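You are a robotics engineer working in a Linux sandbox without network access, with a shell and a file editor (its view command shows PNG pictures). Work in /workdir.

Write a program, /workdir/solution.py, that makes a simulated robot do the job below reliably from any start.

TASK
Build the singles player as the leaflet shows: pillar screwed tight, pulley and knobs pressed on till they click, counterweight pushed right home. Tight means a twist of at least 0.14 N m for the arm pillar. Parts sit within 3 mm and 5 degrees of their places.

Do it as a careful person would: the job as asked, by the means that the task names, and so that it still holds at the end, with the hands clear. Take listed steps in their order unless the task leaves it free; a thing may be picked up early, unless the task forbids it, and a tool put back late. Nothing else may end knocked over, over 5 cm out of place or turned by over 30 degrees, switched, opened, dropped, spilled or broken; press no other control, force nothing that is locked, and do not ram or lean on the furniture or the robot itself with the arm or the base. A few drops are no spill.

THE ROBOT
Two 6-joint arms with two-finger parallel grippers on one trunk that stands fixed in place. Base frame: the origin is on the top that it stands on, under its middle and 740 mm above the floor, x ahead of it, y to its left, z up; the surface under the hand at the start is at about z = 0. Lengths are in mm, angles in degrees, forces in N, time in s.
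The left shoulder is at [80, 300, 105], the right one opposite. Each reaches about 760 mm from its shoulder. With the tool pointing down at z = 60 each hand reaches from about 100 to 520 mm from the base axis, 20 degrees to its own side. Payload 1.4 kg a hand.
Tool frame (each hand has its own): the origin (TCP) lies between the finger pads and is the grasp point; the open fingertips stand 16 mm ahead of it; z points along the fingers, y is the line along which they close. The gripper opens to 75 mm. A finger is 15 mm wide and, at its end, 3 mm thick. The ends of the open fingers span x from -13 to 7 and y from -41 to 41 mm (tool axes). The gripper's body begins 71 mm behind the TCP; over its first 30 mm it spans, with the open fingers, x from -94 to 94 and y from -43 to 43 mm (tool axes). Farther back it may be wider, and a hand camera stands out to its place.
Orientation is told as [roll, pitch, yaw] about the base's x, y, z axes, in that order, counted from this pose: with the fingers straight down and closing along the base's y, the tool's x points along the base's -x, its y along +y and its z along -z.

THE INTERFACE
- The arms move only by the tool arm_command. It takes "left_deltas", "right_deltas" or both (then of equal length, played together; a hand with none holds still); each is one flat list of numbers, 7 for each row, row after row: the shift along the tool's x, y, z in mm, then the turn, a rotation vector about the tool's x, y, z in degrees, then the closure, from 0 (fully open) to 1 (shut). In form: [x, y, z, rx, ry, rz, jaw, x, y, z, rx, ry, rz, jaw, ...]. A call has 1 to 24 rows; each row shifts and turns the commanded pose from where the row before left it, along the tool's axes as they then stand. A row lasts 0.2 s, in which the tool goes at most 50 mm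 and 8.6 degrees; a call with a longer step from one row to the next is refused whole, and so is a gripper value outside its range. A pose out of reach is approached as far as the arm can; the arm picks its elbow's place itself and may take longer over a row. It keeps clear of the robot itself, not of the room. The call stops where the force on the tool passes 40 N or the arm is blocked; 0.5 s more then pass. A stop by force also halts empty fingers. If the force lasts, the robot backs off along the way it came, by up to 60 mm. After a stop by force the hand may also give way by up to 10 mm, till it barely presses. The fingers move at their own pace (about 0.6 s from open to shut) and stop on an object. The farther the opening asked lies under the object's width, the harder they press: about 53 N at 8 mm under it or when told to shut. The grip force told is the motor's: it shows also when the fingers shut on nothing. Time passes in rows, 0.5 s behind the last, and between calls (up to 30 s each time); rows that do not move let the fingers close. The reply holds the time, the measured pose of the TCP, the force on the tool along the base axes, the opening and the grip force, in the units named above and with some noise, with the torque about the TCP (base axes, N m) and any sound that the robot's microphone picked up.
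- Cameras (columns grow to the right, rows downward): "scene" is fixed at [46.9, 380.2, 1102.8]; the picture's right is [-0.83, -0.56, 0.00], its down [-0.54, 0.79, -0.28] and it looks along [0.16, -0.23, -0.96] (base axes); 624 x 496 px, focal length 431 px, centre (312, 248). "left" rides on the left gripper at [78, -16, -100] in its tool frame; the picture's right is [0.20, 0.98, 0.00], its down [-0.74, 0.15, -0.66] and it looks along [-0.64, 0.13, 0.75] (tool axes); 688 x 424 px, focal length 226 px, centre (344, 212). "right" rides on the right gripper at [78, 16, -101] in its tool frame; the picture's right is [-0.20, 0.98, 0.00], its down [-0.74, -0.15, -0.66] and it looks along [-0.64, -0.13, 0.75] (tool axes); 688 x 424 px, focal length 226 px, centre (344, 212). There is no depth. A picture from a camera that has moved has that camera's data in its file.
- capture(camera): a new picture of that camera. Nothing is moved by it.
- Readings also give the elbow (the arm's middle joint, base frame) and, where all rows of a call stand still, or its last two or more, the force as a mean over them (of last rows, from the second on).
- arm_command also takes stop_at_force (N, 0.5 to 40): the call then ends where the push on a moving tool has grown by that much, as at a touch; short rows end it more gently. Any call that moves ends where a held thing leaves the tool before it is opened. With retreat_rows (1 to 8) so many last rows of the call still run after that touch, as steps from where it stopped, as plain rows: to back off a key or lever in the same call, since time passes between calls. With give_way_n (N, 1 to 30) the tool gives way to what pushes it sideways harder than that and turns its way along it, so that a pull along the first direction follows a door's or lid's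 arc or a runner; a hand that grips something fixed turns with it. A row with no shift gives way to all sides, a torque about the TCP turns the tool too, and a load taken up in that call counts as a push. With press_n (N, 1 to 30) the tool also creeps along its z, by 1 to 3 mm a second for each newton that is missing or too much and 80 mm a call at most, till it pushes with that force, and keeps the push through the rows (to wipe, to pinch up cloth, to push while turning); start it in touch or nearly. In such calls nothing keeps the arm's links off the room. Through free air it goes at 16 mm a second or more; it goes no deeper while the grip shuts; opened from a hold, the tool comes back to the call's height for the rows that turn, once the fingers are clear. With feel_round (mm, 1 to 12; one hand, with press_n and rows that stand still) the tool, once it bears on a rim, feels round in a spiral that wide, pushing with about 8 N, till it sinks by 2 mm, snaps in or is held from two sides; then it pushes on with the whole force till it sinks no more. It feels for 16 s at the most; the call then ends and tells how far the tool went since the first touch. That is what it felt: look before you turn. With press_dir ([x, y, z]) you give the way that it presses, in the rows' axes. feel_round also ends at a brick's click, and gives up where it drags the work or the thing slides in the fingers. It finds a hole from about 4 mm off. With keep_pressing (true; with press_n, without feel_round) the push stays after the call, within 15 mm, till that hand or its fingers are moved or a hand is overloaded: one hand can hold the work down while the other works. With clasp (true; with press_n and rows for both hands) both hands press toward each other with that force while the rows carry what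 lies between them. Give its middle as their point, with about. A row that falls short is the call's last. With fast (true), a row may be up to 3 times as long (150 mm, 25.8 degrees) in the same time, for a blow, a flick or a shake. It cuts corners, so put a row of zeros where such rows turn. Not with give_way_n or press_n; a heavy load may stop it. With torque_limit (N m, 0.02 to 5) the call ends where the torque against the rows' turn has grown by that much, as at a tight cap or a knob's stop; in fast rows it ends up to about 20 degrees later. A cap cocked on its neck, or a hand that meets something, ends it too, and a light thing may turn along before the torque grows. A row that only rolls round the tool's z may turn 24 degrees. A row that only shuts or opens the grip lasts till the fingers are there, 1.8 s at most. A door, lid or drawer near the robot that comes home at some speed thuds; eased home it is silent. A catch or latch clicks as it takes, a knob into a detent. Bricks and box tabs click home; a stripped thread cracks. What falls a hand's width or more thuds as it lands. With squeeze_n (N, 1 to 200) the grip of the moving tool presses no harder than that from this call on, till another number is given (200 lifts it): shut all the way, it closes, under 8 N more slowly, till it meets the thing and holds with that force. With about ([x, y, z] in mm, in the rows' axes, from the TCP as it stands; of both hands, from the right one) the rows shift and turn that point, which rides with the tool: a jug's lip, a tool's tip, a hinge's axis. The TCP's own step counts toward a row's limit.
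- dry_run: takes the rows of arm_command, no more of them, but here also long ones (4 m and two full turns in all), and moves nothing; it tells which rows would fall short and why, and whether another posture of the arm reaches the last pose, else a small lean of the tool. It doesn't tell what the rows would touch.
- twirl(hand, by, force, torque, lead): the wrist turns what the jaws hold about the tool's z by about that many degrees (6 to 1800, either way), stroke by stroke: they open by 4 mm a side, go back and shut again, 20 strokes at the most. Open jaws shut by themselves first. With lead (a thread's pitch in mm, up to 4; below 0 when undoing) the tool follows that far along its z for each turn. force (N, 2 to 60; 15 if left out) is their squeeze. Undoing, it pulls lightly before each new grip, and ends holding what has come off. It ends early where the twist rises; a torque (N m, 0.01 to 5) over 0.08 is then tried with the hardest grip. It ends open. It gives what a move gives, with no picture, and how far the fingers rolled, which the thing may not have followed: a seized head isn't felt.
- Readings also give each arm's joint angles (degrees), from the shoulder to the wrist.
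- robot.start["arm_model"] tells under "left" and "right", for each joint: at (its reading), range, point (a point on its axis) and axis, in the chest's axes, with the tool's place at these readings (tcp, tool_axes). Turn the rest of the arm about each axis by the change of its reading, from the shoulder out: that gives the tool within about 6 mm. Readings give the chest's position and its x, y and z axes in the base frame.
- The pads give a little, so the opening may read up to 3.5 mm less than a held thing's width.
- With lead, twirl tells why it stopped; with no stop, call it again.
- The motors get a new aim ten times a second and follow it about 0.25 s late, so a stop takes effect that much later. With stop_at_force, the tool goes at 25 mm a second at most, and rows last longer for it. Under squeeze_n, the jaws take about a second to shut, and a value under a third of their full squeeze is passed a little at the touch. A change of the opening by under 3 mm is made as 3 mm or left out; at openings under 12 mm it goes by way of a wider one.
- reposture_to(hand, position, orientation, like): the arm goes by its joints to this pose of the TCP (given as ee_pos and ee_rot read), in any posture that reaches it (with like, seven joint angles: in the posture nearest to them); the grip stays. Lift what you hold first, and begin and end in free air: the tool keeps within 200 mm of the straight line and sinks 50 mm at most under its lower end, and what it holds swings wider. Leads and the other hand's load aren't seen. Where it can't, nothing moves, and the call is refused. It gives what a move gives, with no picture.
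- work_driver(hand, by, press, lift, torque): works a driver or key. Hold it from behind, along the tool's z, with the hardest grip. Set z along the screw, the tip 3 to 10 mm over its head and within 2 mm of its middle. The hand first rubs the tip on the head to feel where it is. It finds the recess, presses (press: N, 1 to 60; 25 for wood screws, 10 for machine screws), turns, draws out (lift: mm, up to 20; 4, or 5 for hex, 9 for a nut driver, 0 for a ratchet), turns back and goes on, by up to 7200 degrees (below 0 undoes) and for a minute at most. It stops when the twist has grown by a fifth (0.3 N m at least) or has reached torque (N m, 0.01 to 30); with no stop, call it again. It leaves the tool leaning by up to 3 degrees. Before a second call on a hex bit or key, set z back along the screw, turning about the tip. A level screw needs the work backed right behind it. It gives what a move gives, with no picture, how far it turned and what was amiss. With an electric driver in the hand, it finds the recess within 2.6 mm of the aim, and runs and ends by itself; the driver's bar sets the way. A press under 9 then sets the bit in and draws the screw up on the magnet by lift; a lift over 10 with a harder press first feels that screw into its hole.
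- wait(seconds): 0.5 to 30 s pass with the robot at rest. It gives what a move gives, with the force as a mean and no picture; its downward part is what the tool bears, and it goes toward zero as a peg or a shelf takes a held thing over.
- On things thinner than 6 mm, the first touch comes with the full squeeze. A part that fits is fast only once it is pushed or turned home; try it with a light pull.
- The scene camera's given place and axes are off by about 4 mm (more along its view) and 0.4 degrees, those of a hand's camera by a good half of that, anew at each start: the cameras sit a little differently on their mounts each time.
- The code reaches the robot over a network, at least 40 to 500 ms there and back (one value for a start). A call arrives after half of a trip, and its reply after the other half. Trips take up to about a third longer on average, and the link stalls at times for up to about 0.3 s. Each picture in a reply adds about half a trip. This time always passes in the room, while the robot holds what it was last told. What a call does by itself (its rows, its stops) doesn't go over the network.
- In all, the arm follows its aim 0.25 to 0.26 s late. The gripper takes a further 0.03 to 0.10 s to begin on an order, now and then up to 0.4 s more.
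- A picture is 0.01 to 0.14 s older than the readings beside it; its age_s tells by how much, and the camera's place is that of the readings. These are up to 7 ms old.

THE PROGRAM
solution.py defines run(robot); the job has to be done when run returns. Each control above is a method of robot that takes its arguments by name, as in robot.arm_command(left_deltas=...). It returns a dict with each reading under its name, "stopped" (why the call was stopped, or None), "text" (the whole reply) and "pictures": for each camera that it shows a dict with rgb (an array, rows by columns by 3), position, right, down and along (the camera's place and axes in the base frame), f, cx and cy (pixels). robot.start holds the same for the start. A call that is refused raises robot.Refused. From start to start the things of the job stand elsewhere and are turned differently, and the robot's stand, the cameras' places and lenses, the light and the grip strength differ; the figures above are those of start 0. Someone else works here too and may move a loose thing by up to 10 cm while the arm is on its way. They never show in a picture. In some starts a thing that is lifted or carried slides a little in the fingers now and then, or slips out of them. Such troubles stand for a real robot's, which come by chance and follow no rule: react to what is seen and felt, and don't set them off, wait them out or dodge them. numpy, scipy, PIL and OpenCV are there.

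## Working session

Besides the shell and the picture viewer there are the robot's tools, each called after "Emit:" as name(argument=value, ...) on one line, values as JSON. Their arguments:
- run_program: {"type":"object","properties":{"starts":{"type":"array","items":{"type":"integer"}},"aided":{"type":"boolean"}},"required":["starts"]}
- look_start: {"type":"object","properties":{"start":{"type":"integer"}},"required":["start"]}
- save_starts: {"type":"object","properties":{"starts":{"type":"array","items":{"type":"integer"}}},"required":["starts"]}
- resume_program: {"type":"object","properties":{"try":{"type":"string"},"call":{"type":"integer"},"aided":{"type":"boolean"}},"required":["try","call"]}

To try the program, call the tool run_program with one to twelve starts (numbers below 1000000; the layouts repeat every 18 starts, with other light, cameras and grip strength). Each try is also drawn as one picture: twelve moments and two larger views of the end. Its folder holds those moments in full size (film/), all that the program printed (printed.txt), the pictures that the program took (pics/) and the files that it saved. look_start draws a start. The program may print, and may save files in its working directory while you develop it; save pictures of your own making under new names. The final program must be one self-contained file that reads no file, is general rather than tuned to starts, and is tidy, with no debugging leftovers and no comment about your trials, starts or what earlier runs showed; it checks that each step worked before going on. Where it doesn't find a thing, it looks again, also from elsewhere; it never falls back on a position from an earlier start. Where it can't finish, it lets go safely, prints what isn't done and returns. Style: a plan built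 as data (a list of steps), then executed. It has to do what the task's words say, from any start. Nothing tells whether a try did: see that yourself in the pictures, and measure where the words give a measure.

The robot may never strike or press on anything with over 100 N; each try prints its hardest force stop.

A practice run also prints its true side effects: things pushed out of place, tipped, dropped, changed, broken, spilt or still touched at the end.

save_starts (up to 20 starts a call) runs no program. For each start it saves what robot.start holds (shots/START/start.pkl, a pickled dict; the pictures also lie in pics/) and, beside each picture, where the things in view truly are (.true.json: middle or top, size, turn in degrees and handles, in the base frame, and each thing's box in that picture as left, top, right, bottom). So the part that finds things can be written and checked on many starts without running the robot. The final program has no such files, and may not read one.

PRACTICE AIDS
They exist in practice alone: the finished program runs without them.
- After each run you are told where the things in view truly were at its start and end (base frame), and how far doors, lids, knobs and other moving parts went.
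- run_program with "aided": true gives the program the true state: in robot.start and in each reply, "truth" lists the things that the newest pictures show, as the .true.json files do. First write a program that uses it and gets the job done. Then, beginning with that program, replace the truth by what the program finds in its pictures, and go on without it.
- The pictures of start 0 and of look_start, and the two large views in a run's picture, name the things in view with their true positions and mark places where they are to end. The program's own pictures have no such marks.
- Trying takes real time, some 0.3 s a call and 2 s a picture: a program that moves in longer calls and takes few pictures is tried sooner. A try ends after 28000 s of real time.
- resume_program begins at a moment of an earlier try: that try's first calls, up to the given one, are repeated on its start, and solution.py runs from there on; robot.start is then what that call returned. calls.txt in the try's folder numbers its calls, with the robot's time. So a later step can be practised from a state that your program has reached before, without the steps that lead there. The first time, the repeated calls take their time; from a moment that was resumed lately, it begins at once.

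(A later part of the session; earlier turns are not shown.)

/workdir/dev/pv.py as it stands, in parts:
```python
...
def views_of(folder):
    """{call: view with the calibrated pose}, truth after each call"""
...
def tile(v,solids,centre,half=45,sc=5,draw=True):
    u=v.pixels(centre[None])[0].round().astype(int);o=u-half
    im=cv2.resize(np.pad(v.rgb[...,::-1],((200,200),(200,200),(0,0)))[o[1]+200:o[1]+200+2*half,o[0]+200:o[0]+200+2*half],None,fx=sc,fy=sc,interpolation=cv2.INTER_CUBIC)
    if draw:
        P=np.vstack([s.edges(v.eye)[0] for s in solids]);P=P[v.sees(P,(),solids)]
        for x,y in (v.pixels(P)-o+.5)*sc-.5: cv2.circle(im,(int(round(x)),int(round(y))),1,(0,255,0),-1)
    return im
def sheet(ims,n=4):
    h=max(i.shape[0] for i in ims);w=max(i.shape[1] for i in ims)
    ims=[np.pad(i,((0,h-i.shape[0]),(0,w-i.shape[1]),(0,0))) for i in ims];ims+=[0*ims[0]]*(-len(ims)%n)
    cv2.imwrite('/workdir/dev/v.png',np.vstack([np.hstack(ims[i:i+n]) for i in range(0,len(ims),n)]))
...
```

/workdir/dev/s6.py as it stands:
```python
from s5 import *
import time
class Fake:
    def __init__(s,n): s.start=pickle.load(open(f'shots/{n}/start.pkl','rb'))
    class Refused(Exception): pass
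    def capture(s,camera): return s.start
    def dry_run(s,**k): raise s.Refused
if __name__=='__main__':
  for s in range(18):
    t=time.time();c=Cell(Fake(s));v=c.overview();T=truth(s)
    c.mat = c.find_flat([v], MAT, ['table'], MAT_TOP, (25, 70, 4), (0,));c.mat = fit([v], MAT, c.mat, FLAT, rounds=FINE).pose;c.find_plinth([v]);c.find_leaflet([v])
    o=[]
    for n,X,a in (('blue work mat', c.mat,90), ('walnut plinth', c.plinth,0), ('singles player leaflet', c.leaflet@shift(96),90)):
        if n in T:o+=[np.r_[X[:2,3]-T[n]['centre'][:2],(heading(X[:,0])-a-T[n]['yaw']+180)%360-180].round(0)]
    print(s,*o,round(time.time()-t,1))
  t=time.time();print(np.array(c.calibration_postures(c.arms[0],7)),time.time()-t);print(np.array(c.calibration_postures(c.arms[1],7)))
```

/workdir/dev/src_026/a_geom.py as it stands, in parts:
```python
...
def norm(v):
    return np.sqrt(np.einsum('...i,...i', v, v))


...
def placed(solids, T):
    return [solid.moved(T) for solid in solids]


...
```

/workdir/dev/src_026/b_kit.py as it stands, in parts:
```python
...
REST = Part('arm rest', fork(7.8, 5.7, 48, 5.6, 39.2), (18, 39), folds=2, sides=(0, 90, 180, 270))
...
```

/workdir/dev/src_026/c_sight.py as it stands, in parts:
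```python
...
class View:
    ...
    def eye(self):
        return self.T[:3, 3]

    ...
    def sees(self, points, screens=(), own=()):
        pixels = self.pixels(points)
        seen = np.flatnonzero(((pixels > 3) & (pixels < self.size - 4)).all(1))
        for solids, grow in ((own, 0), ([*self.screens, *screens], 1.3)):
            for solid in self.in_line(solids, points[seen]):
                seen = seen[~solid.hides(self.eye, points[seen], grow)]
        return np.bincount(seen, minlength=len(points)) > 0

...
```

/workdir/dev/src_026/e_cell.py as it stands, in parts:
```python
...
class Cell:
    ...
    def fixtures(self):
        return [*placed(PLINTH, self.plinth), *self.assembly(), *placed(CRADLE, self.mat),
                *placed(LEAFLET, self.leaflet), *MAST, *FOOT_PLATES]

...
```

View /workdir/dev/v.png

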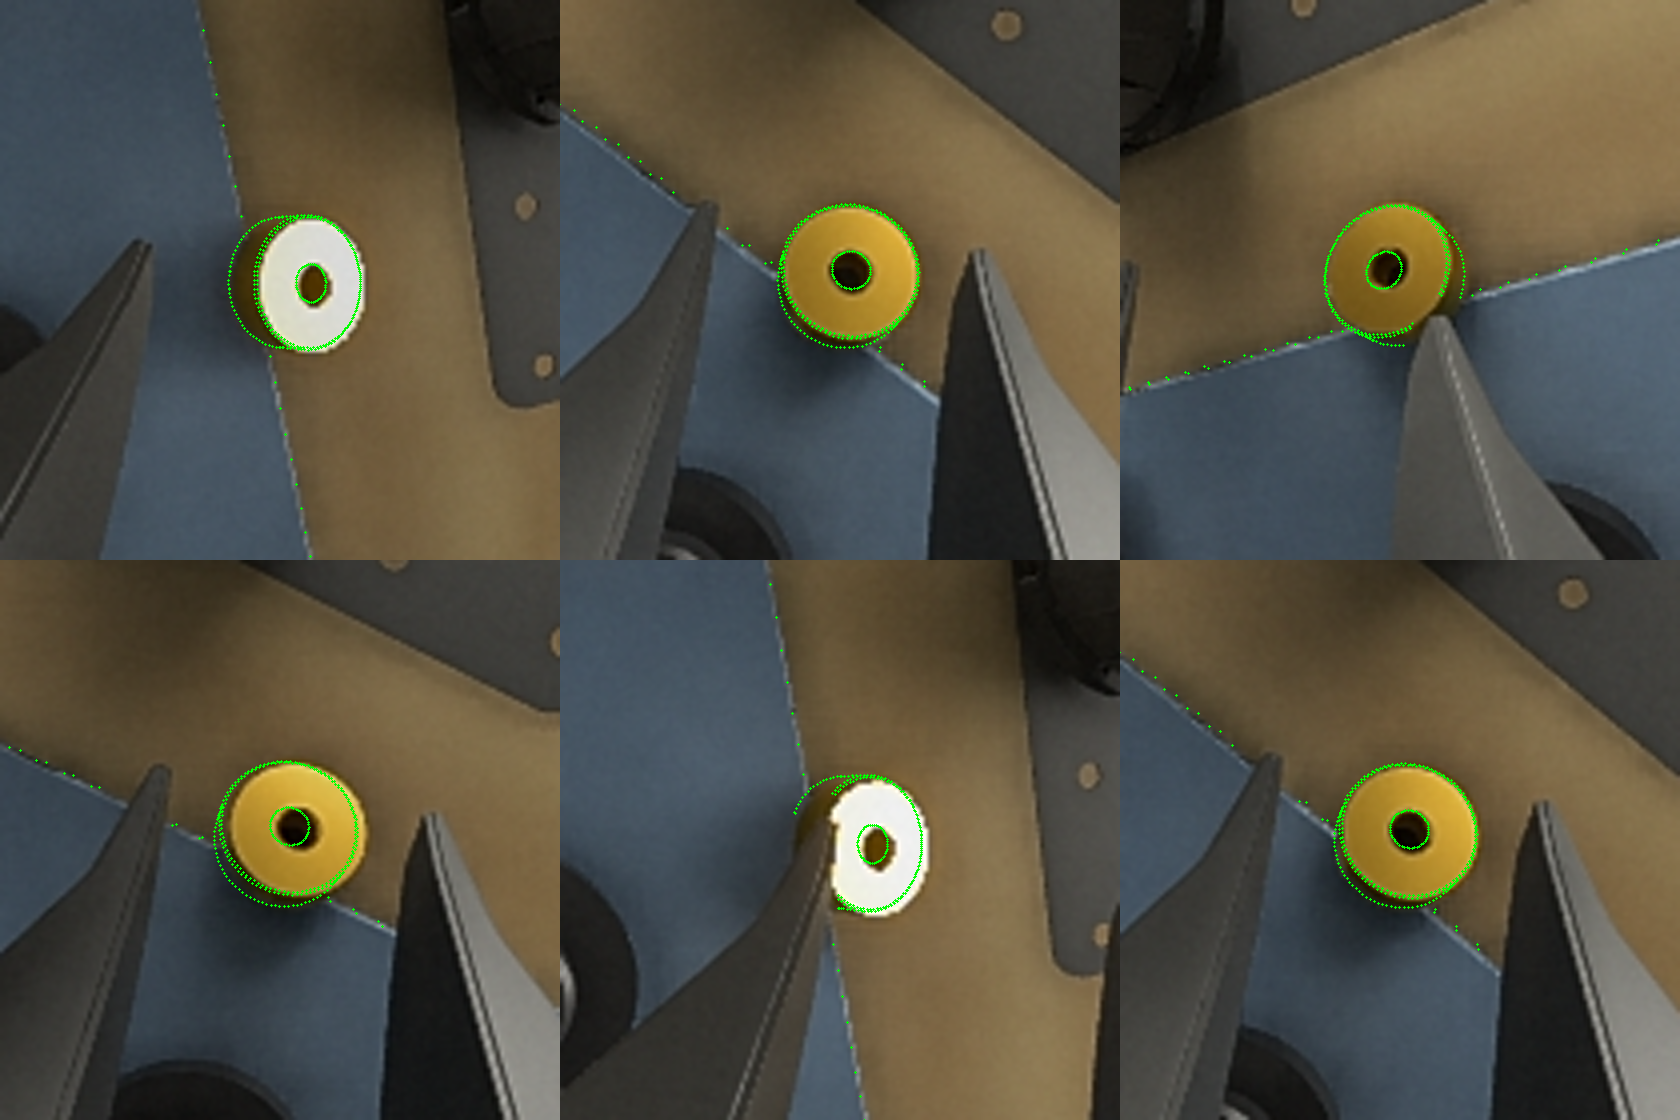

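```bash
cd /workdir && grep -n "adapter\|gauge\|checkpoint" runs/026_start120/log.txt | cut -c1-230 | head -40; echo; grep -n "rest\|gauge\|checkpoint" runs/026_start122/log.txt | cut -c1-230 | head -40; cat dev/s9.py
```

```text
4:[109 t244] find singles adapter 31 0.69 [119. 208.   7.] 180  TRUE [121.0, 206.0, 7.0] yaw -19.0 tilt 0
13:gauge [-1.07  0.32  0.    0.    0.   -0.05] [-0.5  0.1  0.3 -0.5 -1.5 -0.2  0.4  0.2  0.5  1.1  2.5  0.1  0.1 -0.8] [ 0.  -0.5 -0.1  3.3  1.2 -2.5  0.5  0.1  0.8 12.7  3.  -2.3 -0.3 -0.1]
14:== checkpoint 109: built 0
31:== checkpoint 162: built 1
46:== checkpoint 199: built 2
63:== checkpoint 232: built 3
80:== checkpoint 268: built 4
95:== checkpoint 302: built 5
96:[337 t540] TROUBLE singles adapter no hand can take the singles adapter to its seat
97:[351 t581] find singles adapter 3 0.82 [119. 207.   7.] 0  TRUE [121.0, 206.0, 7.0] yaw -19.0 tilt 0
98:[393 t581] TROUBLE singles adapter no hand can take the singles adapter to its seat
99:[411 t639] find singles adapter 3 0.77 [119. 207.   7.] 0  TRUE [121.0, 206.0, 7.0] yaw -19.0 tilt 0
100:[450 t639] TROUBLE singles adapter no hand can take the singles adapter to its seat
101:[471 t700] find singles adapter 4 0.75 [120. 207.   7.] 0  TRUE [121.0, 206.0, 7.0] yaw -19.0 tilt 0
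102:[516 t700] TROUBLE singles adapter no hand can take the singles adapter to its seat
103:FAILED singles adapter no hand can take the singles adapter to its seat
104:== checkpoint 517: built 5
146:== checkpoint 731: built 6
161:== checkpoint 769: built 7
176:== checkpoint 813: built 8
199:== checkpoint 881: built 9
215:== checkpoint 929: built 10

10:[107 t212] find arm rest 31 0.75 [505. 298.  16.] 90  TRUE [450.0, -85.0, 32.0] yaw -90.0 tilt 0
13:gauge [-0.77 -1.18  0.    0.    0.   -0.38] [  0.4   0.   -0.3  -3.1   2.6  -0.2   0.5   0.1   0.3 -13.   -5.6   2.5  -0.2  -0.2] [ 0.2  0.3  1.1  4.6  1.2  0.3  0.4  0.2  0.4 23.6  2.1 -0.5 -0.3 -0.9]
14:== checkpoint 107: built 0
35:== checkpoint 166: built 1
50:== checkpoint 203: built 2
68:== checkpoint 238: built 3
83:== checkpoint 286: built 4
98:== checkpoint 317: built 5
127:== checkpoint 387: built 6
162:== checkpoint 503: built 7
163:[503 t774] TROUBLE arm rest no hand can take the arm rest to its seat
164:[518 t799] find arm rest 4 0.75 [505. 291.  16.] 90  TRUE [450.0, -85.0, 32.0] yaw -90.0 tilt 0
165:[518 t799] TROUBLE arm rest no hand can take the arm rest to its seat
166:[533 t830] find arm rest 4 0.64 [504. 315.  16.] 90  TRUE [450.0, -85.0, 32.0] yaw -90.0 tilt 0
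167:[533 t830] TROUBLE arm rest no hand can take the arm rest to its seat
168:[545 t856] find arm rest 3 0.68 [503. 295.  16.] 90  TRUE [450.0, -85.0, 32.0] yaw -90.0 tilt 0
169:[545 t856] TROUBLE arm rest no hand can take the arm rest to its seat
170:FAILED arm rest no hand can take the arm rest to its seat
171:== checkpoint 546: built 7
172:== checkpoint 546: built 7
173:== checkpoint 546: built 7
190:== checkpoint 588: built 8
from s6 import *
def world(s):
    c=Builder(Fake(s));T=truth(s);true_fix(c,T)
    for p in PARTS:
        if p.name in T:
            X=true_pose(p,T[p.name],c);c.loose[p]=X if 3<T[p.name]['tilt']<60 or p is WEIGHT else c.laid(p,X,p.middle(X))
    return c
def lean(h): T=h.tool;return int(round(np.degrees(np.arcsin(T[2,0]))))
if __name__=='__main__':
  for s in map(int,sys.argv[1:]):
    c=world(s);out=[];t=time.time()
    for st in PLAN:
        o=st.part.name.split()[-1][:5]+':'
        if st.part in c.loose:
          for n in range(4):
            try: a,b,fin=Planner(c,st).next_carry(c.loose[st.part])
            except Trouble as e: o+='!!'+str(e);break
            o+=f'{a.arm.name[0].upper()}{lean(a)}/{lean(b)}'+('' if fin else f'@{b.pose[0,3]:.0f},{b.pose[1,3]:.0f}>')
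            if fin:break
            X=b.pose;c.loose[st.part]=c.laid(st.part,untilted(squared(st.part,X) if X[2,2]<.7 else X),st.part.middle(X))
          try:
            if st.how=='squeeze': h=Planner(c,st).pinch(19);o+=f'+{h.arm.name[0]}{lean(h)}'
            if st.how=='screw': h=Planner(c,st).strokes();o+=f'+{h[0].arm.name[0]}{lean(h[0])}x{len(h)}'
          except Trouble as e: o+='!!'+str(e)
          del c.loose[st.part]
        c.built.append(st);out.append(o)
    print(s,*out,round(time.time()-t))
```

```bash
cd /workdir && n=$(grep -n "plan speed knob" runs/026_start112/log.txt | head -1 | cut -d: -f1); tail -n +$n runs/026_start112/log.txt | cut -c1-210 | head -150
```

```text
[881 t1177] plan speed knob right final cost [0.4 0.6] q [  0.   4. 126.  32.  57. -55.] [68. 48. 54. 42. 90.  1.]
[885 t1184] study knob merit [0.87 0.8 ] change [0.  1.4 0.  0.  0.  0. ] at [ 374. -234.   17.] 0  TRUE [373.0, -235.0, 17.0] yaw 126.0 tilt 0
[890 t1190] grasp right lean 37 width -2.0 miss [-0.3  0.7  0.  -0.1 -0.3 -0.2]
[892 t1192]   held sup 0.87 114 slid [ 0.  -0.2  0.6  0.   0.   0. ] 
[896 t1199]   held sup 0.78 114 slid [ 0.  -0.3  0.8  0.   0.   0. ]  TRUE rel[ 0.4 -1.5 26. ] yaw 132.0 tilt 0
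[896 t1199]   seat sup [0.75] [-2.2  0.3 -2.1  1.   0.1 -1.2]
    [901] creep 13.5 True short 11.8 lateral [ 1.7  0.2 -1.3] rot [-0.1  0.9  0.2]
[902 t1204]   held sup 0.76 115 slid [ 0.2 -0.2  0.8  0.   0.   0. ]  TRUE rel[ 1.5 -0.6 10. ] yaw 132.0 tilt 1
[902 t1204]   seat sup [0.73] [-2.4  0.2 -1.7  1.1  0.3 -1. ]
    [907] creep 6.5 False short 10.9 lateral [-0.1 -0.9  0.1] rot [-0.3  0.2  0.1]
   [909] arm_command press_n=8 feel_round=9 : the right tool went since the first touch: [4.6, 8.7, -6.3] | stopped in row 3 (right hand): it sank and bears again, or is held from two sides; the commanded pose 
    [912] push 4 short 3.3 miss [-10.   -2.3   4.2   0.1  -0.3   0.2] f [-0.5, -0.9, 5.9]
[912 t1220] enter 3.3 of 9
[915 t1223]   held sup 0.65 114 slid [ 1.  -0.6 -2.   0.   0.   0. ]  TRUE rel[-5.   4.1 16. ] yaw 139.0 tilt 47
[915 t1223]   seat sup [0.75] [-1.5  1.5 -1.9  0.9  0.3 -1. ]
    [920] creep 13.5 True short 13.9 lateral [ 4.   0.9 -3. ] rot [-0.6  1.3  0. ]
[921 t1228]   held sup 0.64 116 slid [ 2.4 -0.6 -3.6  0.  -0.1  0. ]  TRUE rel[ 6.2 -4.1 12. ] yaw 140.0 tilt 49
[921 t1228]   seat sup [0.75] [-2.3  0.5 -1.1  0.9  0.4 -1. ]
    [925] creep 6.5 False short 13.2 lateral [ 3.1 -0.2 -2.4] rot [-0.6 -0.1  0. ]
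   [927] arm_command press_n=8 feel_round=9 : the right tool went since the first touch: [-1.5, -3.3, -3.5]
    [930] push 4 short 6.2 miss [  6.1  -2.2 -11.8   0.2  -0.3   0. ] f [-0.3, 2.1, 7.6]
[930 t1255] enter 6.2 of 9
[933 t1257]   held sup 0.6 119 slid [ 3.2 -0.4 -5.   0.  -0.1  0. ]  TRUE rel[11.9 -6.7 15. ] yaw 140.0 tilt 49
[933 t1257]   seat sup [0.72] [-1.8  3.1 -1.2  0.9  0.3 -1.5]
    [941] creep 13.5 True short 13.5 lateral [-1.4 -0.3  1.1] rot [0.3 0.3 0.2]
[942 t1265]   held sup 0.63 121 slid [ 3.8 -0.4 -6.1  0.  -0.1  0. ]  TRUE rel[-3.1  2.9 12. ] yaw 140.0 tilt 49
[942 t1265]   seat sup [0.75] [ 0.1 -0.1 -1.6  1.   0.3  0.2]
    [946] creep 6.5 False short 13.5 lateral [-1.1 -0.1  0.8] rot [0.1 0.2 0.6]
   [948] arm_command press_n=8 feel_round=9 : the right tool went since the first touch: [-0.6, 0.7, -0.4]
    [951] push 4 short 4.7 miss [-7.5  0.6  0.6  0.3 -0.5  0.1] f [-3.7, -7.7, 3.1]
[951 t1292] enter 4.7 of 9
    [961] push 30 short -8.2 miss [ 7.1 -1.  12.2  0.1 -0.4  0. ] f [-0.3, 1.4, 28.4]
[965 t1309]   seat sup [0.74] [ 0.8  0.  -1.7  1.   0.1  0.5]
[965 t1309] check knob merit [0.5  0.55] [-0.2  1.1 -1.  -0.4 -0.6  0. ] fast False  TRUE rel[-13.6   9.    0. ] yaw 154.0 tilt 86 plinth [370.0, 142.0] -84.0
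[971 t1322]   seat sup [0.67] [ 2.  -2.8 -0.5  0.1  0.1  1.6]
[971 t1322] check knob merit [0.19 0.3 ] GONE fast False  TRUE rel[-13.6   9.    0. ] yaw 154.0 tilt 86 plinth [370.0, 142.0] -84.0
[971 t1322] TROUBLE speed knob the speed knob is not in its place
[988 t1353] find speed knob 4 0.83 [278. 258.  56.] 90  TRUE rel[-13.6   9.    0. ] yaw 154.0 tilt 86
[990 t1353] plan speed knob left final cost [1.3 0.9] q [ 50.   4. 130.  63. 124. -62.] [-17. -19. 141.  54.  39. -88.]
[1000 t1373] study knob merit [0.83 0.73] change [ 0.   0.6 -3.6 -1.1  0.   0. ] at [280. 261.  56.] 90  TRUE rel[-13.6   9.    0. ] yaw 154.0 tilt 86
[1006 t1381] grasp left lean 38 width -3.1 miss [-1.3  0.6 -0.1 -0.5 -0.3 -0.4]
[1008 t1382]   held sup 0.71 110 slid [ 0.4  0.7 -0.5  0.   0.   0. ] 
[1012 t1390]   held sup 0.68 109 slid [ 0.2  0.5 -0.3  0.   0.   0. ]  TRUE rel[-7.2  2.3 16. ] yaw -138.0 tilt 174
[1012 t1390]   seat sup [0.7] [ 2.4 -1.3  0.4  0.2 -0.2  1.4]
    [1016] creep 13.5 True short 13.5 lateral [ 0.2  0.3 -0.2] rot [ 0.9 -0.1 -0.2]
[1017 t1394]   held sup 0.69 109 slid [ 0.2  0.5 -0.2  0.   0.   0. ]  TRUE rel[-1.4  0.7 12. ] yaw -139.0 tilt 176
[1017 t1394]   seat sup [0.7] [ 2.9 -1.7  0.4  0.1 -0.1  1.2]
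    [1022] creep 6.5 False short 11.0 lateral [0.  0.2 0. ] rot [ 1.3  0.  -0.3]
   [1024] arm_command press_n=8 feel_round=9 : the left tool went since the first touch: [6.7, -2.9, -1.9]
    [1027] push 4 short 9.2 miss [-10.3   7.3  -0.4  -0.2  -0.6  -1.1] f [-5.0, 3.8, 12.7]
[1027 t1421] enter 9.2 of 9
[1030 t1423]   held sup 0.74 108 slid [-0.4  0.4 -0.7  0.   0.   0. ]  TRUE rel[ 2.9 12.3 19. ] yaw -138.0 tilt 172
[1030 t1423]   seat sup [0.68] [ 2.7 -1.4  0.6  0.1 -0.2  1.4]
    [1035] creep 13.5 True short 14.0 lateral [ 0.3  0.3 -0.4] rot [ 0.8  0.6 -1.1]
[1036 t1428]   held sup 0.66 109 slid [-0.1  0.4 -1.4  0.   0.   0. ]  TRUE rel[-1.5 -0.3 13. ] yaw -138.0 tilt 171
[1036 t1428]   seat sup [0.71] [ 2.6 -1.5  0.4  0.1 -0.2  1.2]
    [1042] creep 6.5 False short 12.2 lateral [-0.1  1.1  0.2] rot [1.4 0.8 0.2]
   [1044] arm_command press_n=8 feel_round=9 : the left tool went since the first touch: [1.9, 0.6, -1.4]
    [1047] push 4 short 9.9 miss [-9.6  6.5 -2.6 -0.4 -1.2 -1.3] f [-4.3, 4.4, 12.5]
[1047 t1456] enter 9.9 of 9
[1050 t1458]   held sup 0.67 88 slid [-0.3  0.4 -2.2  0.   0.   0. ]  TRUE rel[ 0.8 11.5 16. ] yaw -137.0 tilt 168
[1050 t1458]   seat sup [0.69] [ 3.5 -1.7  0.7  0.1 -0.1  1.3]
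    [1053] creep 13.5 True short 13.4 lateral [ 0.2 -0.9 -0.2] rot [ 1.2  0.6 -0.8]
[1054 t1462]   held sup 0.73 180 slid [-1.1 -0.6 -2.3 -1.3  8.   2.4]  TRUE rel[-0.4  0.6 12. ] yaw -137.0 tilt 166
[1054 t1462]   seat sup [0.72] [-0.2  0.2  0.5  0.1 -0.3 -0.2]
    [1060] creep 6.5 False short 11.3 lateral [-0.3  1.   0.4] rot [-1.   1.6 -0.3]
   [1062] arm_command press_n=8 feel_round=9 : the left tool went since the first touch: [-3.5, 3.3, -1.1]
    [1064] push 4 short 11.0 miss [-9.5 -0.9 -5.5 -0.5 -1.4 -0.6] f [-3.2, 1.1, 0.2]
[1064 t1488] enter 11.0 of 9
[1067 t1490]   held sup 0.71 175 slid [-4.3 -1.5  0.5 -3.5  8.3  6.3]  TRUE rel[-1.   4.7 17. ] yaw -136.0 tilt 170
[1067 t1490]   seat sup [0.68] [ 0.7  0.   0.8 -0.2 -0.1  0.1]
    [1071] creep 13.5 True short 13.9 lateral [ 0.4  0.3 -0.8] rot [0.6 0.4 0. ]
[1072 t1494]   held sup 0.65 175 slid [-4.1 -2.   0.1 -3.5  8.3  6.3]  TRUE rel[-2.6 -1.2 12. ] yaw -137.0 tilt 166
[1072 t1494]   seat sup [0.72] [-0.3 -0.4  0.8 -0.3 -0.3  0.3]
    [1077] creep 6.5 False short 13.7 lateral [-0.1  0.1  0.1] rot [ 0.5  0.4 -0.1]
   [1079] arm_command press_n=8 feel_round=9 : the left tool went since the first touch: [-5.1, 2.2, -1.4]
    [1081] push 4 short 12.8 miss [-11.5  -0.9  -5.7  -0.7  -1.7  -0.7] f [-2.1, 0.8, 2.5]
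[1081 t1520] enter 12.8 of 9
[1084 t1523]   held sup 0.66 175 slid [-4.2 -2.6  0.3 -3.5  8.3  6.3]  TRUE rel[-2.4  0.8 16. ] yaw -136.0 tilt 168
[1084 t1523]   seat sup [0.7] [ 0.7 -0.2  1.  -0.3 -0.1  0.1]
    [1090] creep 13.5 True short 13.8 lateral [ 0.2 -0.7 -0.2] rot [ 0.5  0.3 -0.4]
[1091 t1529]   held sup 0.68 175 slid [-4.  -2.6  0.1 -3.5  8.3  6.3]  TRUE rel[-0.5 -0.4 11. ] yaw -136.0 tilt 166
[1091 t1529]   seat sup [0.72] [-0.3  0.   0.9 -0.2 -0.1  0.2]
    [1096] creep 6.5 False short 12.6 lateral [-0.3  0.4  0.4] rot [ 1.2 -0.1 -0.4]
   [1098] arm_command press_n=8 feel_round=9 : the left tool went since the first touch: [-4.7, 2.2, -0.8]
    [1100] push 4 short 12.2 miss [-11.9   0.   -3.9  -0.5  -1.7   0.4] f [-1.7, 0.8, 0.5]
[1100 t1555] enter 12.2 of 9
[1103 t1557]   held sup 0.66 170 slid [-5.  -3.5 -0.1 -3.5  8.3  6.3]  TRUE rel[-1.   4.7 16. ] yaw -136.0 tilt 164
[1103 t1557]   seat sup [0.71] [ 1.  -0.3  0.9 -0.2 -0.2  0.1]
    [1109] creep 13.5 False short 14.3 lateral [-0.4  0.3  0.6] rot [ 0.9 -0.4 -0.5]
[1110 t1563]   held sup 0.67 174 slid [-5.  -4.4 -0.3 -3.5  8.3  6.3]  TRUE rel[-3.4  0.9 12. ] yaw -136.0 tilt 162
[1110 t1563]   seat sup [0.72] [-0.3  0.   0.7 -0.3 -0.1  0.3]
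    [1113] creep 6.5 False short 15.0 lateral [ 0.1 -0.6 -0.1] rot [ 0.2 -0.6 -0.3]
   [1115] arm_command press_n=8 feel_round=9 : the left tool went since the first touch: [-4.3, 3.5, -1.6]
    [1117] push 4 short 14.4 miss [-12.2  -1.6  -7.4  -0.5  -1.8   0.3] f [-1.4, 0.3, 1.2]
[1117 t1587] enter 14.4 of 9
[1119 t1589] TROUBLE speed knob the speed knob does not go on
[1124 t1599]   held sup 0.63 171 slid [-8.3  1.2  3.7 -0.4 27.9 -0.7] 
    [1130] push 3 short -2.2 miss [-2.2 -0.4  1.6  0.1  0.4  0.2] f [-0.6, -0.2, 6.0]
[1134 t1610] study knob merit [0.84 0.75] change [ 0.   0.  -4.  -0.4  0.   0. ] at [370. 327.  18.] 90  TRUE [371.0, 329.0, 18.0] yaw 21.0 tilt 86
FAILED speed knob 
```

```bash
cd /workdir/dev && export OMP_NUM_THREADS=1 OPENBLAS_NUM_THREADS=1 && cat > t1.py <<'EOF'
from pv import *
ims=[]
run='026_start122'
c,get,out,d=views_of(run)
X=c.loose[REST];print(X.round(2))
for n in sorted(out):
    if n>520: break
    v=get(n)
    if v.sees(X[None,:3,3],c.fixtures())[0] and norm(v.eye-X[:3,3])<420:
        print(n,v.eye.round(0))
        ims.append(tile(v,placed(REST.solids,X),X[:3,3],half=55,sc=4))
sheet(ims[:12],4)
EOF
python3 t1.py
```

```text
[[  0.    -1.    -0.01 504.83]
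 [ -0.     0.01  -1.   317.7 ]
 [  1.     0.    -0.    15.8 ]
 [  0.     0.     0.     1.  ]]
87 [519. 233. 305.]
511 [526. 406. 329.]
```

View /workdir/dev/v.png

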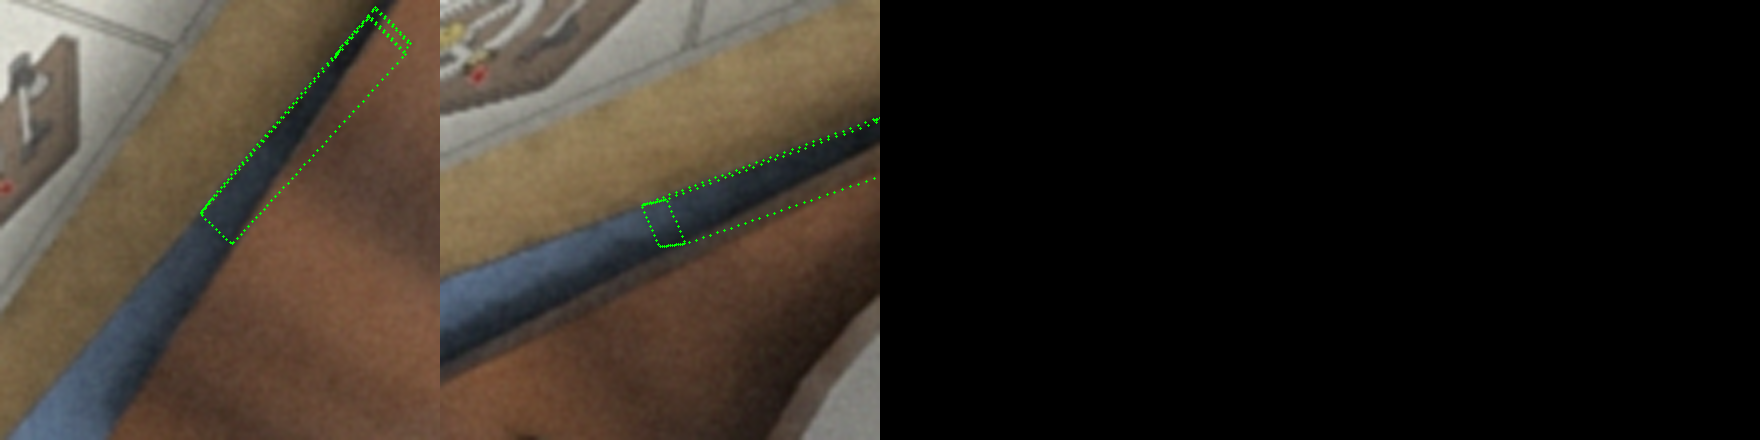

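```bash
cd /workdir && sed -n 46,130p runs/026_start129/log.txt | cut -c1-220
```

```text
[216 t389] plan motor pulley left final cost [0.5 2.2] q [-90. -19. 147.  52.  55. -94.] [ 65.  43.  83.  79. 138. -60.]
[220 t398] study pulley merit [0.87 0.82] change [ 0.  -1.8 -3.3  0.4  0.   0. ] at [140. 467.   8.] 90  TRUE [138.0, 464.0, 8.0] yaw 88.0 tilt 90
[223 t402] grasp left lean 38 width -1.4 miss [ 0.5  0.3 -0.3  0.   0.2  0.2]
[225 t404]   held sup 0.82 92 slid [-0.3  0.6 -0.7  0.   0.   0. ] 
[229 t415]   held sup 0.83 96 slid [ 0.2  0.7 -1.2  0.   0.   0. ]  TRUE rel[ 2.6  1.  24. ] yaw -100.0 tilt 2
[229 t415]   seat sup [0.64] [-0.5  0.5 -0.4  0.  -0.1 -0.3]
    [233] creep 15.0 True short 15.5 lateral [-0.1  0.4 -0.1] rot [-0.2 -0.8 -0.1]
[234 t420]   held sup 0.82 98 slid [ 0.5  0.7 -1.6  0.   0.   0. ]  TRUE rel[ 1.4  1.7 17. ] yaw -100.0 tilt 2
[234 t420]   seat sup [0.62] [-0.9 -0.2 -0.4  0.  -0.1 -0.1]
    [241] creep 8.0 False short 9.0 lateral [0.4 0.  0.5] rot [ 0.6 -0.1  0.2]
   [243] arm_command press_n=8 feel_round=9 : the left tool went since the first touch: [-1.1, -1.1, 3.9]
    [246] push 4 short 7.0 miss [ 6.3 -0.3 -2.7  0.   0.5  0.5] f [-1.8, -0.4, 7.0]
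[246 t450] enter 7.0 of 10.5
[249 t453]   held sup 0.82 99 slid [ 0.7  0.6 -2.   0.   0.   0. ]  TRUE rel[-0.4  0.3 18. ] yaw -101.0 tilt 1
[249 t453]   seat sup [0.62] [-1.5 -1.6  0.3  0.1 -0.1  0. ]
    [252] creep 15.0 True short 13.9 lateral [-0.2 -0.4 -0.3] rot [-0.3  0.5  0.3]
[253 t456]   held sup 0.85 98 slid [ 0.9  0.5 -2.2  0.  -0.1  0. ]  TRUE rel[ 1.1 -1.4 15. ] yaw -101.0 tilt 1
[253 t456]   seat sup [0.62] [-0.9  0.  -0.2  0.   0.  -0.1]
    [261] creep 8.0 True short 7.8 lateral [ 0.  -0.1  0. ] rot [-0.5 -0.5  0. ]
    [263] push 4 short 6.6 miss [ 4.6  0.2 -4.  -0.1 -0.4  0.3] f [0.7, 0.5, 8.0]
[263 t467] enter 6.6 of 10.5
    [270] push 30 short -2.2 miss [-7.4 -1.8  3.2  1.9 -4.   2.1] f [5.3, -0.6, 36.1]
[274 t482]   seat sup [0.65] [-0.7 -0.9  0.1  0.  -0.1 -0.1]
[274 t482] check pulley merit [0.85 0.79] [-0.1 -0.1  2.1 -0.6 -0.7  0. ] fast False  TRUE rel[0.6 0.5 2. ] yaw -103.0 tilt 0 plinth [277.0, 135.0] 167.0
[277 t489]   seat sup [0.39 0.19 0.29 0.28 0.41 0.32 0.19] GONE
[277 t489] check pulley merit 0.0 GONE fast False  TRUE rel[0.6 0.5 2. ] yaw -103.0 tilt 0 plinth [277.0, 135.0] 167.0
[277 t489] TROUBLE motor pulley the plinth is not where it was
[300 t534]   seat sup [0.47 0.26 0.47 0.47 0.47 0.47 0.23] [-1.3 -1.4 -3.4 -0.9  3.   0.9]
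[300 t534] check pulley merit [0.89 0.83] [ 0.1 -1.2  5.7  0.5 -1.3  0. ] fast False  TRUE rel[0.6 0.5 2. ] yaw -103.0 tilt 0 plinth [277.0, 135.0] 167.0
[303 t537]   seat sup [0.42 0.22 0.46 0.42 0.43 0.43 0.22] [-1.  -2.1 -0.2  0.1  0.1  0.2]
[303 t537] check pulley merit [0.87 0.8 ] [ 0.2  0.   1.9 -0.2 -0.2  0. ] fast False  TRUE rel[0.6 0.5 2. ] yaw -103.0 tilt 0 plinth [277.0, 135.0] 167.0
[306 t542] grasp left lean 15 width -1.2 miss [ 0.2  0.   0.8  0.   0.2 -0.3]
   [309] arm_command : heard: snap
    [309] push 30 short 1.1 miss [ 1.5 -1.3 -0.1  0.   0.  -0.1] f [2.4, -1.2, 12.3] snap
[313 t550]   seat sup [0.47 0.23 0.46 0.46 0.47 0.47 0.31] [-1.3 -1.4 -2.6 -1.   2.9  0.8]
[313 t550] check pulley merit [0.87 0.81] [-0.1 -1.6  3.8  0.1 -1.   0. ] fast False  TRUE rel[ 0.8 -0.4  0. ] yaw -103.0 tilt 0 plinth [277.0, 135.0] 167.0
[316 t552]   seat sup [0.44 0.22 0.45 0.46 0.44 0.44 0.24] [-0.3 -0.2  0.   0.3  0.1 -0.1]
[316 t552] check pulley merit [0.87 0.79] [ 0.1 -0.3  0.5 -0.4 -0.1  0. ] fast False  TRUE rel[ 0.8 -0.4  0. ] yaw -103.0 tilt 0 plinth [277.0, 135.0] 167.0
[320 t558] grasp left lean 15 width -1.2 miss [-0.4  0.1 -0.2 -0.3 -0.3  0.1]
[324 t562]   seat sup [0.47 0.21 0.47 0.47 0.47 0.47 0.25] [-0.9 -1.1 -2.4 -0.9  2.8  0.7]
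[324 t562] check pulley merit [0.86 0.79] [-0.1 -1.5  3.9  0.1 -1.   0. ] fast True  TRUE rel[ 0.8 -0.4  0. ] yaw -103.0 tilt 0 plinth [277.0, 135.0] 167.0
[327 t564]   seat sup [0.45 0.24 0.46 0.31 0.45 0.45 0.23] [-0.7  0.1  1.1  0.3  0.2  0.1]
[327 t564] check pulley merit [0.88 0.82] [-0.2 -0.4  0.2 -0.1 -0.2  0. ] fast True  TRUE rel[ 0.8 -0.4  0. ] yaw -103.0 tilt 0 plinth [277.0, 135.0] 167.0
[330 t569] grasp left lean 15 width -1.2 miss [ 0.6  1.7  0.3 -0.1  0.3  0.1]
[334 t573]   seat sup [0.46 0.21 0.46 0.46 0.46 0.46 0.23] [-1.1 -1.2 -2.6 -0.8  2.8  0.8]
[334 t573] check pulley merit [0.88 0.81] [ 0.  -1.5  3.9  0.1 -1.   0. ] fast True  TRUE rel[ 0.8 -0.4  0. ] yaw -103.0 tilt 0 plinth [277.0, 135.0] 167.0
[337 t576]   seat sup [0.43 0.21 0.46 0.41 0.41 0.42 0.22] [-0.7 -0.7  0.2  0.1  0.2  0.1]
[337 t576] check pulley merit [0.86 0.79] [ 0.  -0.3  0.5  0.   0.1  0. ] fast True  TRUE rel[ 0.8 -0.4  0. ] yaw -103.0 tilt 0 plinth [277.0, 135.0] 167.0
[341 t581] grasp left lean 15 width -1.2 miss [ 0.5 -0.3 -0.6 -0.4 -0.1  0. ]
[345 t585]   seat sup [0.46 0.22 0.46 0.46 0.46 0.46 0.23] [-0.5 -0.6 -2.7 -1.1  2.8  0.6]
[345 t585] check pulley merit [0.86 0.8 ] [ 0.  -1.5  4.2  0.2 -1.1  0. ] fast True  TRUE rel[ 0.8 -0.4  0. ] yaw -103.0 tilt 0 plinth [277.0, 135.0] 167.0
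[348 t588]   seat sup [0.43 0.22 0.45 0.41 0.42 0.42 0.23] [-1.1 -2.  -0.2  0.2  0.   0.2]
[348 t588] check pulley merit [0.86 0.79] [ 0.1 -0.4  0.6 -0.4 -0.1  0. ] fast True  TRUE rel[ 0.8 -0.4  0. ] yaw -103.0 tilt 0 plinth [277.0, 135.0] 167.0
[351 t593] grasp left lean 15 width -1.2 miss [ 0.9 -0.3  1.1  0.   0.  -0.3]
[355 t597]   seat sup [0.47 0.25 0.47 0.47 0.47 0.47 0.23] [-0.9 -0.7 -2.6 -0.9  2.7  0.8]
[355 t597] check pulley merit [0.88 0.81] [ 0.1 -1.5  4.2  0.1 -1.1  0. ] fast True  TRUE rel[ 0.8 -0.4  0. ] yaw -103.0 tilt 0 plinth [277.0, 135.0] 167.0
[358 t599]   seat sup [0.44 0.23 0.47 0.44 0.44 0.44 0.24] [-0.5 -1.   0.3  0.1  0.2  0. ]
[358 t599] check pulley merit [0.87 0.8 ] [ 0.1 -0.3  0.5 -0.3 -0.1  0. ] fast True  TRUE rel[ 0.8 -0.4  0. ] yaw -103.0 tilt 0 plinth [277.0, 135.0] 167.0
[361 t604] grasp left lean 15 width -1.2 miss [ 0.9  1.1 -0.4 -0.4  0.3 -0.1]
[365 t608]   seat sup [0.46 0.22 0.46 0.46 0.46 0.46 0.29] [-1.2 -1.2 -2.3 -1.   2.8  0.8]
[365 t608] check pulley merit [0.86 0.79] [-0.3 -1.6  3.6  0.8 -1.2  0. ] fast True  TRUE rel[ 0.8 -0.4  0. ] yaw -103.0 tilt 0 plinth [277.0, 135.0] 167.0
[368 t611]   seat sup [0.42 0.24 0.45 0.45 0.4  0.4  0.23] [-0.2 -0.7  0.   0.2  0.   0.2]
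[368 t611] check pulley merit [0.86 0.78] [ 0.1 -0.2  0.5 -0.2 -0.2  0. ] fast True  TRUE rel[ 0.8 -0.4  0. ] yaw -103.0 tilt 0 plinth [277.0, 135.0] 167.0
[371 t615] grasp left lean 15 width -1.2 miss [ 0.   1.   0.7  0.   0.  -0.2]
[375 t620]   seat sup [0.48 0.27 0.47 0.47 0.48 0.47 0.3 ] [-1.3 -1.3 -2.6 -0.8  2.9  0.7]
[375 t620] check pulley merit [0.87 0.8 ] [ 0.  -1.6  3.9  0.2 -1.1  0. ] fast True  TRUE rel[ 0.8 -0.4  0. ] yaw -103.0 tilt 0 plinth [277.0, 135.0] 167.0
[378 t622]   seat sup [0.43 0.24 0.46 0.44 0.44 0.43 0.25] [-0.5 -0.9 -0.1  0.1  0.2  0. ]
[378 t622] check pulley merit [0.87 0.8 ] [ 0.  -0.2  0.4 -0.1 -0.2  0. ] fast True  TRUE rel[ 0.8 -0.4  0. ] yaw -103.0 tilt 0 plinth [277.0, 135.0] 167.0
[383 t628] grasp left lean 15 width -1.2 miss [ 0.6 -0.1  0.8 -0.7 -0.2  0. ]
[387 t633]   seat sup [0.48 0.23 0.48 0.48 0.48 0.48 0.29] [-1.  -1.1 -2.4 -1.   2.9  0.7]
[387 t633] check pulley merit [0.88 0.82] [ 0.  -1.6  4.   0.2 -1.1  0. ] fast True  TRUE rel[ 0.8 -0.4  0. ] yaw -103.0 tilt 0 plinth [277.0, 135.0] 167.0
[390 t635]   seat sup [0.43 0.23 0.47 0.42 0.44 0.43 0.21] [-0.8 -1.6 -0.1  0.2  0.   0.1]
[390 t635] check pulley merit [0.88 0.81] [-0.2 -0.3  0.1 -0.3 -0.4  0. ] fast True  TRUE rel[ 0.8 -0.4  0. ] yaw -103.0 tilt 0 plinth [277.0, 135.0] 167.0
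[393 t640] grasp left lean 15 width -1.2 miss [ 0.6  0.1  0.6  0.1  0.  -0.1]
[397 t644]   seat sup [0.46 0.2  0.46 0.46 0.46 0.46 0.3 ] [-1.3 -1.1 -2.3 -0.9  2.8  0.8]
[397 t644] check pulley merit [0.87 0.8 ] [ 0.1 -1.5  4.1 -0.2 -1.   0. ] fast True  TRUE rel[ 0.8 -0.4  0. ] yaw -103.0 tilt 0 plinth [277.0, 135.0] 167.0
[400 t646]   seat sup [0.45 0.23 0.47 0.37 0.45 0.45 0.22] [-0.6 -0.7  0.2  0.1  0.2  0.2]
[400 t646] check pulley merit [0.88 0.82] [ 0.  -0.2  0.4  0.  -0.1  0. ] fast True  TRUE rel[ 0.8 -0.4  0. ] yaw -103.0 tilt 0 plinth [277.0, 135.0] 167.0
[403 t651] grasp left lean 15 width -1.2 miss [ 1.3  1.3  0.3 -0.2  0.1  0.1]
[407 t655]   seat sup [0.45 0.25 0.45 0.46 0.46 0.45 0.23] [-0.9 -1.  -2.3 -0.9  2.7  0.8]
[407 t655] check pulley merit [0.88 0.82] [-0.1 -1.6  3.9  0.2 -1.   0. ] fast True  TRUE rel[ 0.8 -0.4  0. ] yaw -103.0 tilt 0 plinth [277.0, 135.0] 167.0
[410 t657]   seat sup [0.43 0.2  0.45 0.45 0.43 0.43 0.24] [-0.3 -0.5 -0.1  0.2  0.1  0. ]
[410 t657] check pulley merit [0.87 0.81] [ 0.  -0.2  0.5 -0.3 -0.1  0. ] fast True  TRUE rel[ 0.8 -0.4  0. ] yaw -103.0 tilt 0 plinth [277.0, 135.0] 167.0
[414 t663] grasp left lean 15 width -1.2 miss [ 0.3  0.3  0.5 -0.5  0.   0.1]
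[418 t667]   seat sup [0.47 0.22 0.47 0.47 0.47 0.47 0.23] [-1.  -1.  -2.8 -1.   2.9  0.6]
```

```bash
cd /workdir && for s in 112 130 115; do echo == $s; a=$(grep -n "plan singles adapter" runs/026_start$s/log.txt | head -1 | cut -d: -f1); grep "find singles" runs/026_start$s/log.txt | head -1| cut -c1-200; tail -n +$a runs/026_start$s/log.txt | awk '/checkpoint/{exit}1' | cut -c1-220 | grep -v "creep\|seat sup\|push" | head -24; done; echo; grep -B4 -A4 TROUBLE runs/026_start119/log.txt | cut -c1-330;  grep -m1 -B4 -A4 TROUBLE runs/026_start122/log.txt | cut -c1-330; grep -m1 -B4 -A4 TROUBLE runs/026_start116/log.txt | cut -c1-230
```

```text
== 112
[112 t228] find singles adapter 32 0.83 [123.  29.   7.] 180  TRUE [125.0, 28.0, 7.0] yaw 151.0 tilt 0
[373 t517] plan singles adapter right to [213.  30.  26.] cost [1.2 0.8] q [ 52.  15. 128.  34.  52.  98.] [ 81.  16. 114.  40. 141.  74.]
[378 t535] study adapter merit [0.94 0.91] change [ 0.1 -0.1  0.   0.   0.   0. ] at [123.  29.   7.] 180  TRUE [125.0, 28.0, 7.0] yaw 151.0 tilt 0
[386 t544] TROUBLE singles adapter the singles adapter is not rightly between the fingers
[433 t546] plan singles adapter right to [213.  30.  26.] cost [4.2 0.8] q [ 52.  15. 128.  34.  52.  98.] [ 81.  16. 114.  40. 141.  74.]
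[436 t559] study adapter merit [0.11 0.16] change [0. 0. 0. 0. 0. 0.] at [123.  29.   7.] 180  TRUE [101.0, 80.0, 7.0] yaw 161.0 tilt 0
[436 t559] TROUBLE singles adapter the singles adapter is not where it was
[458 t609] find singles adapter 4 0.91 [99. 81.  7.] 0  TRUE [101.0, 80.0, 7.0] yaw 161.0 tilt 0
[460 t609] plan singles adapter left final cost [0.  0.1] q [ 82.  -3. 131.  43.  89. -10.] [22. 15. 94. 62. 90. -4.]
[467 t626] study adapter merit [0.89 0.83] change [ 1.2 -1.3  0.   0.   0.   0. ] at [101.  79.   7.] 0  TRUE [101.0, 80.0, 7.0] yaw 161.0 tilt 0
[470 t630] grasp left lean 8 width -2.6 miss [-0.4 -0.3  0.1  0.1  0.3  0. ]
[472 t632]   held sup 0.76 240 slid [0.6 0.7 0.1 0.  0.  0. ] 
[475 t636]   held sup 0.79 239 slid [0.7 0.6 0.1 0.  0.1 0. ]  TRUE rel[-0.7 -1.  28.8] yaw -133.0 tilt 0
[479 t640]   held sup 0.8 239 slid [ 0.9  0.5 -0.2  0.   0.1  0. ]  TRUE rel[-0.6  0.  21.8] yaw -132.0 tilt 0
[490 t652] enter 0.5 of 16.5
[494 t656] check adapter merit [0.81 0.82] [-0.7 -0.6  2.1  0.1 -0.2  0. ] fast False  TRUE rel[-0.6  0.   0.8] yaw -132.0 tilt 1 plinth [369.0, 141.0] -84.0
[497 t658] check adapter merit [0.79 0.78] [-0.7  0.   1.2  0.1 -0.4  0. ] fast False  TRUE rel[-0.6  0.   0.8] yaw -132.0 tilt 1 plinth [369.0, 141.0] -84.0
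[500 t663] grasp left lean 15 width -2.8 miss [ 0.9  0.  -0.2  0.2  0.  -0.1]
[508 t671] check adapter merit [0.81 0.81] [-0.7  0.3  1.4  0.5 -0.2  0. ] fast False  TRUE rel[-0.6  0.  -0.2] yaw -133.0 tilt 1 plinth [369.0, 141.0] -84.0
== 130
[107 t226] find singles adapter 31 0.83 [123.  28.   7.] 0  TRUE [125.0, 28.0, 7.0] yaw 151.0 tilt 0
[317 t499] plan singles adapter left final cost [0. 0.] q [ 79.   1. 127.  35.  91.   1.] [ 22.   7. 103.  53.  90.  -4.]
[320 t506] study adapter merit [0.17 0.15] change [0. 0. 0. 0. 0. 0.] at [123.  28.   7.] 0  TRUE [154.0, 75.0, 7.0] yaw 151.0 tilt 0
[320 t506] TROUBLE singles adapter the singles adapter is not where it was
[338 t540] find singles adapter 4 0.88 [154.  76.   7.] 0  TRUE [154.0, 75.0, 7.0] yaw 151.0 tilt 0
[338 t540] plan singles adapter left final cost [0.  0.1] q [ 70.   1. 128.  42.  89.  -8.] [22. 15. 94. 62. 90. -4.]
[345 t558] study adapter merit [0.87 0.86] change [ 1.3 -1.   0.   0.   0.   0. ] at [155.  75.   7.] 0  TRUE [154.0, 75.0, 7.0] yaw 151.0 tilt 0
[348 t563] grasp left lean 7 width -1.4 miss [0.8 0.1 0.6 0.  0.5 0. ]
[350 t564]   held sup 0.85 239 slid [0.1 0.5 0.  0.  0.  0. ] 
[353 t569]   held sup 0.8 239 slid [0.1 0.5 0.  0.  0.1 0. ]  TRUE rel[-1.8 -1.9 27.8] yaw -159.0 tilt 0
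[358 t574]   held sup 0.81 239 slid [ 0.2  0.5 -0.2  0.   0.1  0. ]  TRUE rel[-1.7 -0.9 19.8] yaw -158.0 tilt 0
[369 t586] enter 0.5 of 16.5
[373 t590] check adapter merit [0.77 0.85] [ 0.1 -0.3  1.  -0.4 -0.1  0. ] fast False  TRUE rel[ 0.4 -0.1 -0.2] yaw -158.0 tilt 0 plinth [369.0, 141.0] -84.0
== 115
[110 t220] find singles adapter 31 0.69 [ 185. -143.   11.] 13  TRUE [185.0, -142.0, 11.0] yaw 154.0 tilt 15
[296 t528] plan singles adapter left final cost [0.3 0.1] q [ 80.  43.  67.  64.  90. -78.] [48. 26. 78. 59. 92.  3.]
[299 t533] study adapter merit [0.71 0.87] change [-1.6 -0.4  0.2 -2.2  0.6  0. ] at [ 183. -143.   11.] 13  TRUE [185.0, -142.0, 11.0] yaw 154.0 tilt 14
[301 t537] TROUBLE singles adapter the fingers have come down on something
[303 t540] plan singles adapter left final cost [0.3 0.1] q [ 81.  40.  72.  59. 118.  77.] [48. 26. 78. 59. 92.  3.]
[307 t548] study adapter merit [0.83 0.88] change [ 2.4  0.9 -0.2  0.2 -0.8  0. ] at [ 186. -143.   11.] 14  TRUE [185.0, -142.0, 11.0] yaw 154.0 tilt 14
[315 t558] grasp left lean 29 width -1.5 miss [-1.   0.6 -1.3 -0.1 -0.1 -0.3]
[317 t560]   held sup 0.86 243 slid [-0.1  0.3 -0.4  0.   0.   0. ] 
[320 t565]   held sup 0.82 243 slid [-0.1  0.4 -0.3  0.   0.   0. ]  TRUE rel[-2.9 -0.1 26.8] yaw 112.0 tilt 1
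[327 t571]   held sup 0.83 243 slid [-0.2  0.4 -0.2  0.   0.1  0. ]  TRUE rel[ 0.1  0.9 21.8] yaw 111.0 tilt 1
   [334] arm_command press_n=8 feel_round=9 : the left tool went since the first touch: [0.5, 0.0, 0.1]
[337 t599] enter -0.7 of 16.5
[341 t604] check adapter merit [0.75 0.86] [ 0.4 -0.2  1.1 -0.4 -0.6  0. ] fast False  TRUE rel[ 0.1 -0.1 -0.2] yaw 109.0 tilt 0 plinth [341.0, -41.0] -90.0

[279 t453] study platter merit [0.8  0.74] change [-2.3  0.1  0.   0.   0.1  0.3] at [425. 115.  13.] 0  TRUE [424.0, 109.0, 13.0] yaw 100.0 tilt 0
[282 t458] grasp right lean 37 width -0.5 miss [ 0.4  0.6 -0.6 -0.1  0.  -0.2]
[284 t459]   held sup 0.71 893 slid [ 0.4 -0.3  0.1  0.   0.   0.1] 
   [286] arm_command : stopped in row 9 (right hand): the held thing left the tool; the commanded pose is now the measured one | STOPPED stopped in row 9 (right hand): the held thing left the tool; the commanded pose is now the
[286 t463] TROUBLE spoked platter the right arm was stopped on its way
[298 t486] find spoked platter 3 0.79 [448.  30.  13.] 0  TRUE [447.0, 23.0, 13.0] yaw 99.0 tilt 0
[298 t486] plan spoked platter right final cost [0.3 0.1] q [ 41.  47.  60.  56. 101.  29.] [  6.   4. 111.  47.  96.  14.]
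[304 t493] study platter merit [0.79 0.72] change [ 0.7 -1.1  0.   0.1  0.   0. ] at [449.  29.  13.] 0  TRUE [447.0, 23.0, 13.0] yaw 99.0 tilt 0
[308 t499] grasp right lean 23 width -0.5 miss [ 0.3  0.1 -0.4  0.1 -0.2  0.1]
== checkpoint 107: built 0
[108 t212] plan brass bearing left final cost [0.3 0.2] q [-51. -26. 150.  40.  69. -42.] [ 5. 24. 89. 63. 88.  1.]
[117 t257] study bearing merit [0.83 0.75] change [ 1.4 -0.6  1.4 -5.7 -7.7  0. ] at [192. 428.  11.] 27  TRUE [192.0, 426.0, 10.0] yaw -20.0 tilt 24
   [119] arm_command : left hand out of reach, approached as far as the arm can: row 1 (row 1: the arm would meet the robot's body; short by 4.0 mm and 0.0 degrees)
[120 t261] TROUBLE brass bearing the left arm was stopped
[122 t263] plan brass bearing left final cost [0.  0.5] q [-41. -14. 140.  49.  79. -49.] [ -9.  19. 100.  63.  73.  92.]
[128 t270] study bearing merit [0.88 0.82] change [ 0.3 -0.5  0.7 -1.2 -4.1  0. ] at [192. 428.  11.] 31  TRUE [192.0, 426.0, 10.0] yaw -20.0 tilt 24
[131 t274] grasp left lean 16 width -1.3 miss [ 0.7 -0.1  1.   0.2  0.2  0.3]
[133 t276]   held sup 0.7 216 slid [-0.8  0.2  0.7  0.   0.   0. ] 
[183 t370] check hub merit [0.82 0.76] [-0.1 -0.1  0.7 -0.2 -0.2  0. ] fast False  TRUE rel[ 0.5 -1.   0. ] yaw -146.0 tilt 1 plinth [308.0, -224.0] 84.0
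== checkpoint 183: built 2
[187 t370] plan motor pulley right final cost [0.  0.1] q [67. 30. 88. 49. 86. -8.] [ -2. -21. 135.  55.  94.  17.]
[193 t381] study pulley merit [0.33 0.51] change [0. 0. 0. 0. 0. 0.] at [212.  91.  16.] 0  TRUE [226.0, 142.0, 16.0] yaw 107.0 tilt 0
[193 t381] TROUBLE motor pulley the motor pulley is not where it was
[211 t424] find motor pulley 3 0.8 [227. 146.  16.] 0  TRUE [226.0, 142.0, 16.0] yaw 107.0 tilt 0
[215 t424] plan motor pulley right final cost [0.1 0.1] q [68. 43. 66. 57. 87. -7.] [ -2. -21. 135.  55.  94.  17.]
[218 t430] study pulley merit [0.88 0.87] change [-0.3  0.5  0.   0.   0.   0. ] at [226. 146.  16.] 0  TRUE [226.0, 142.0, 16.0] yaw 107.0 tilt 0
[221 t435] grasp right lean 15 width -1.3 miss [-0.4  0.1 -0.1  0.   0.1  0. ]
```

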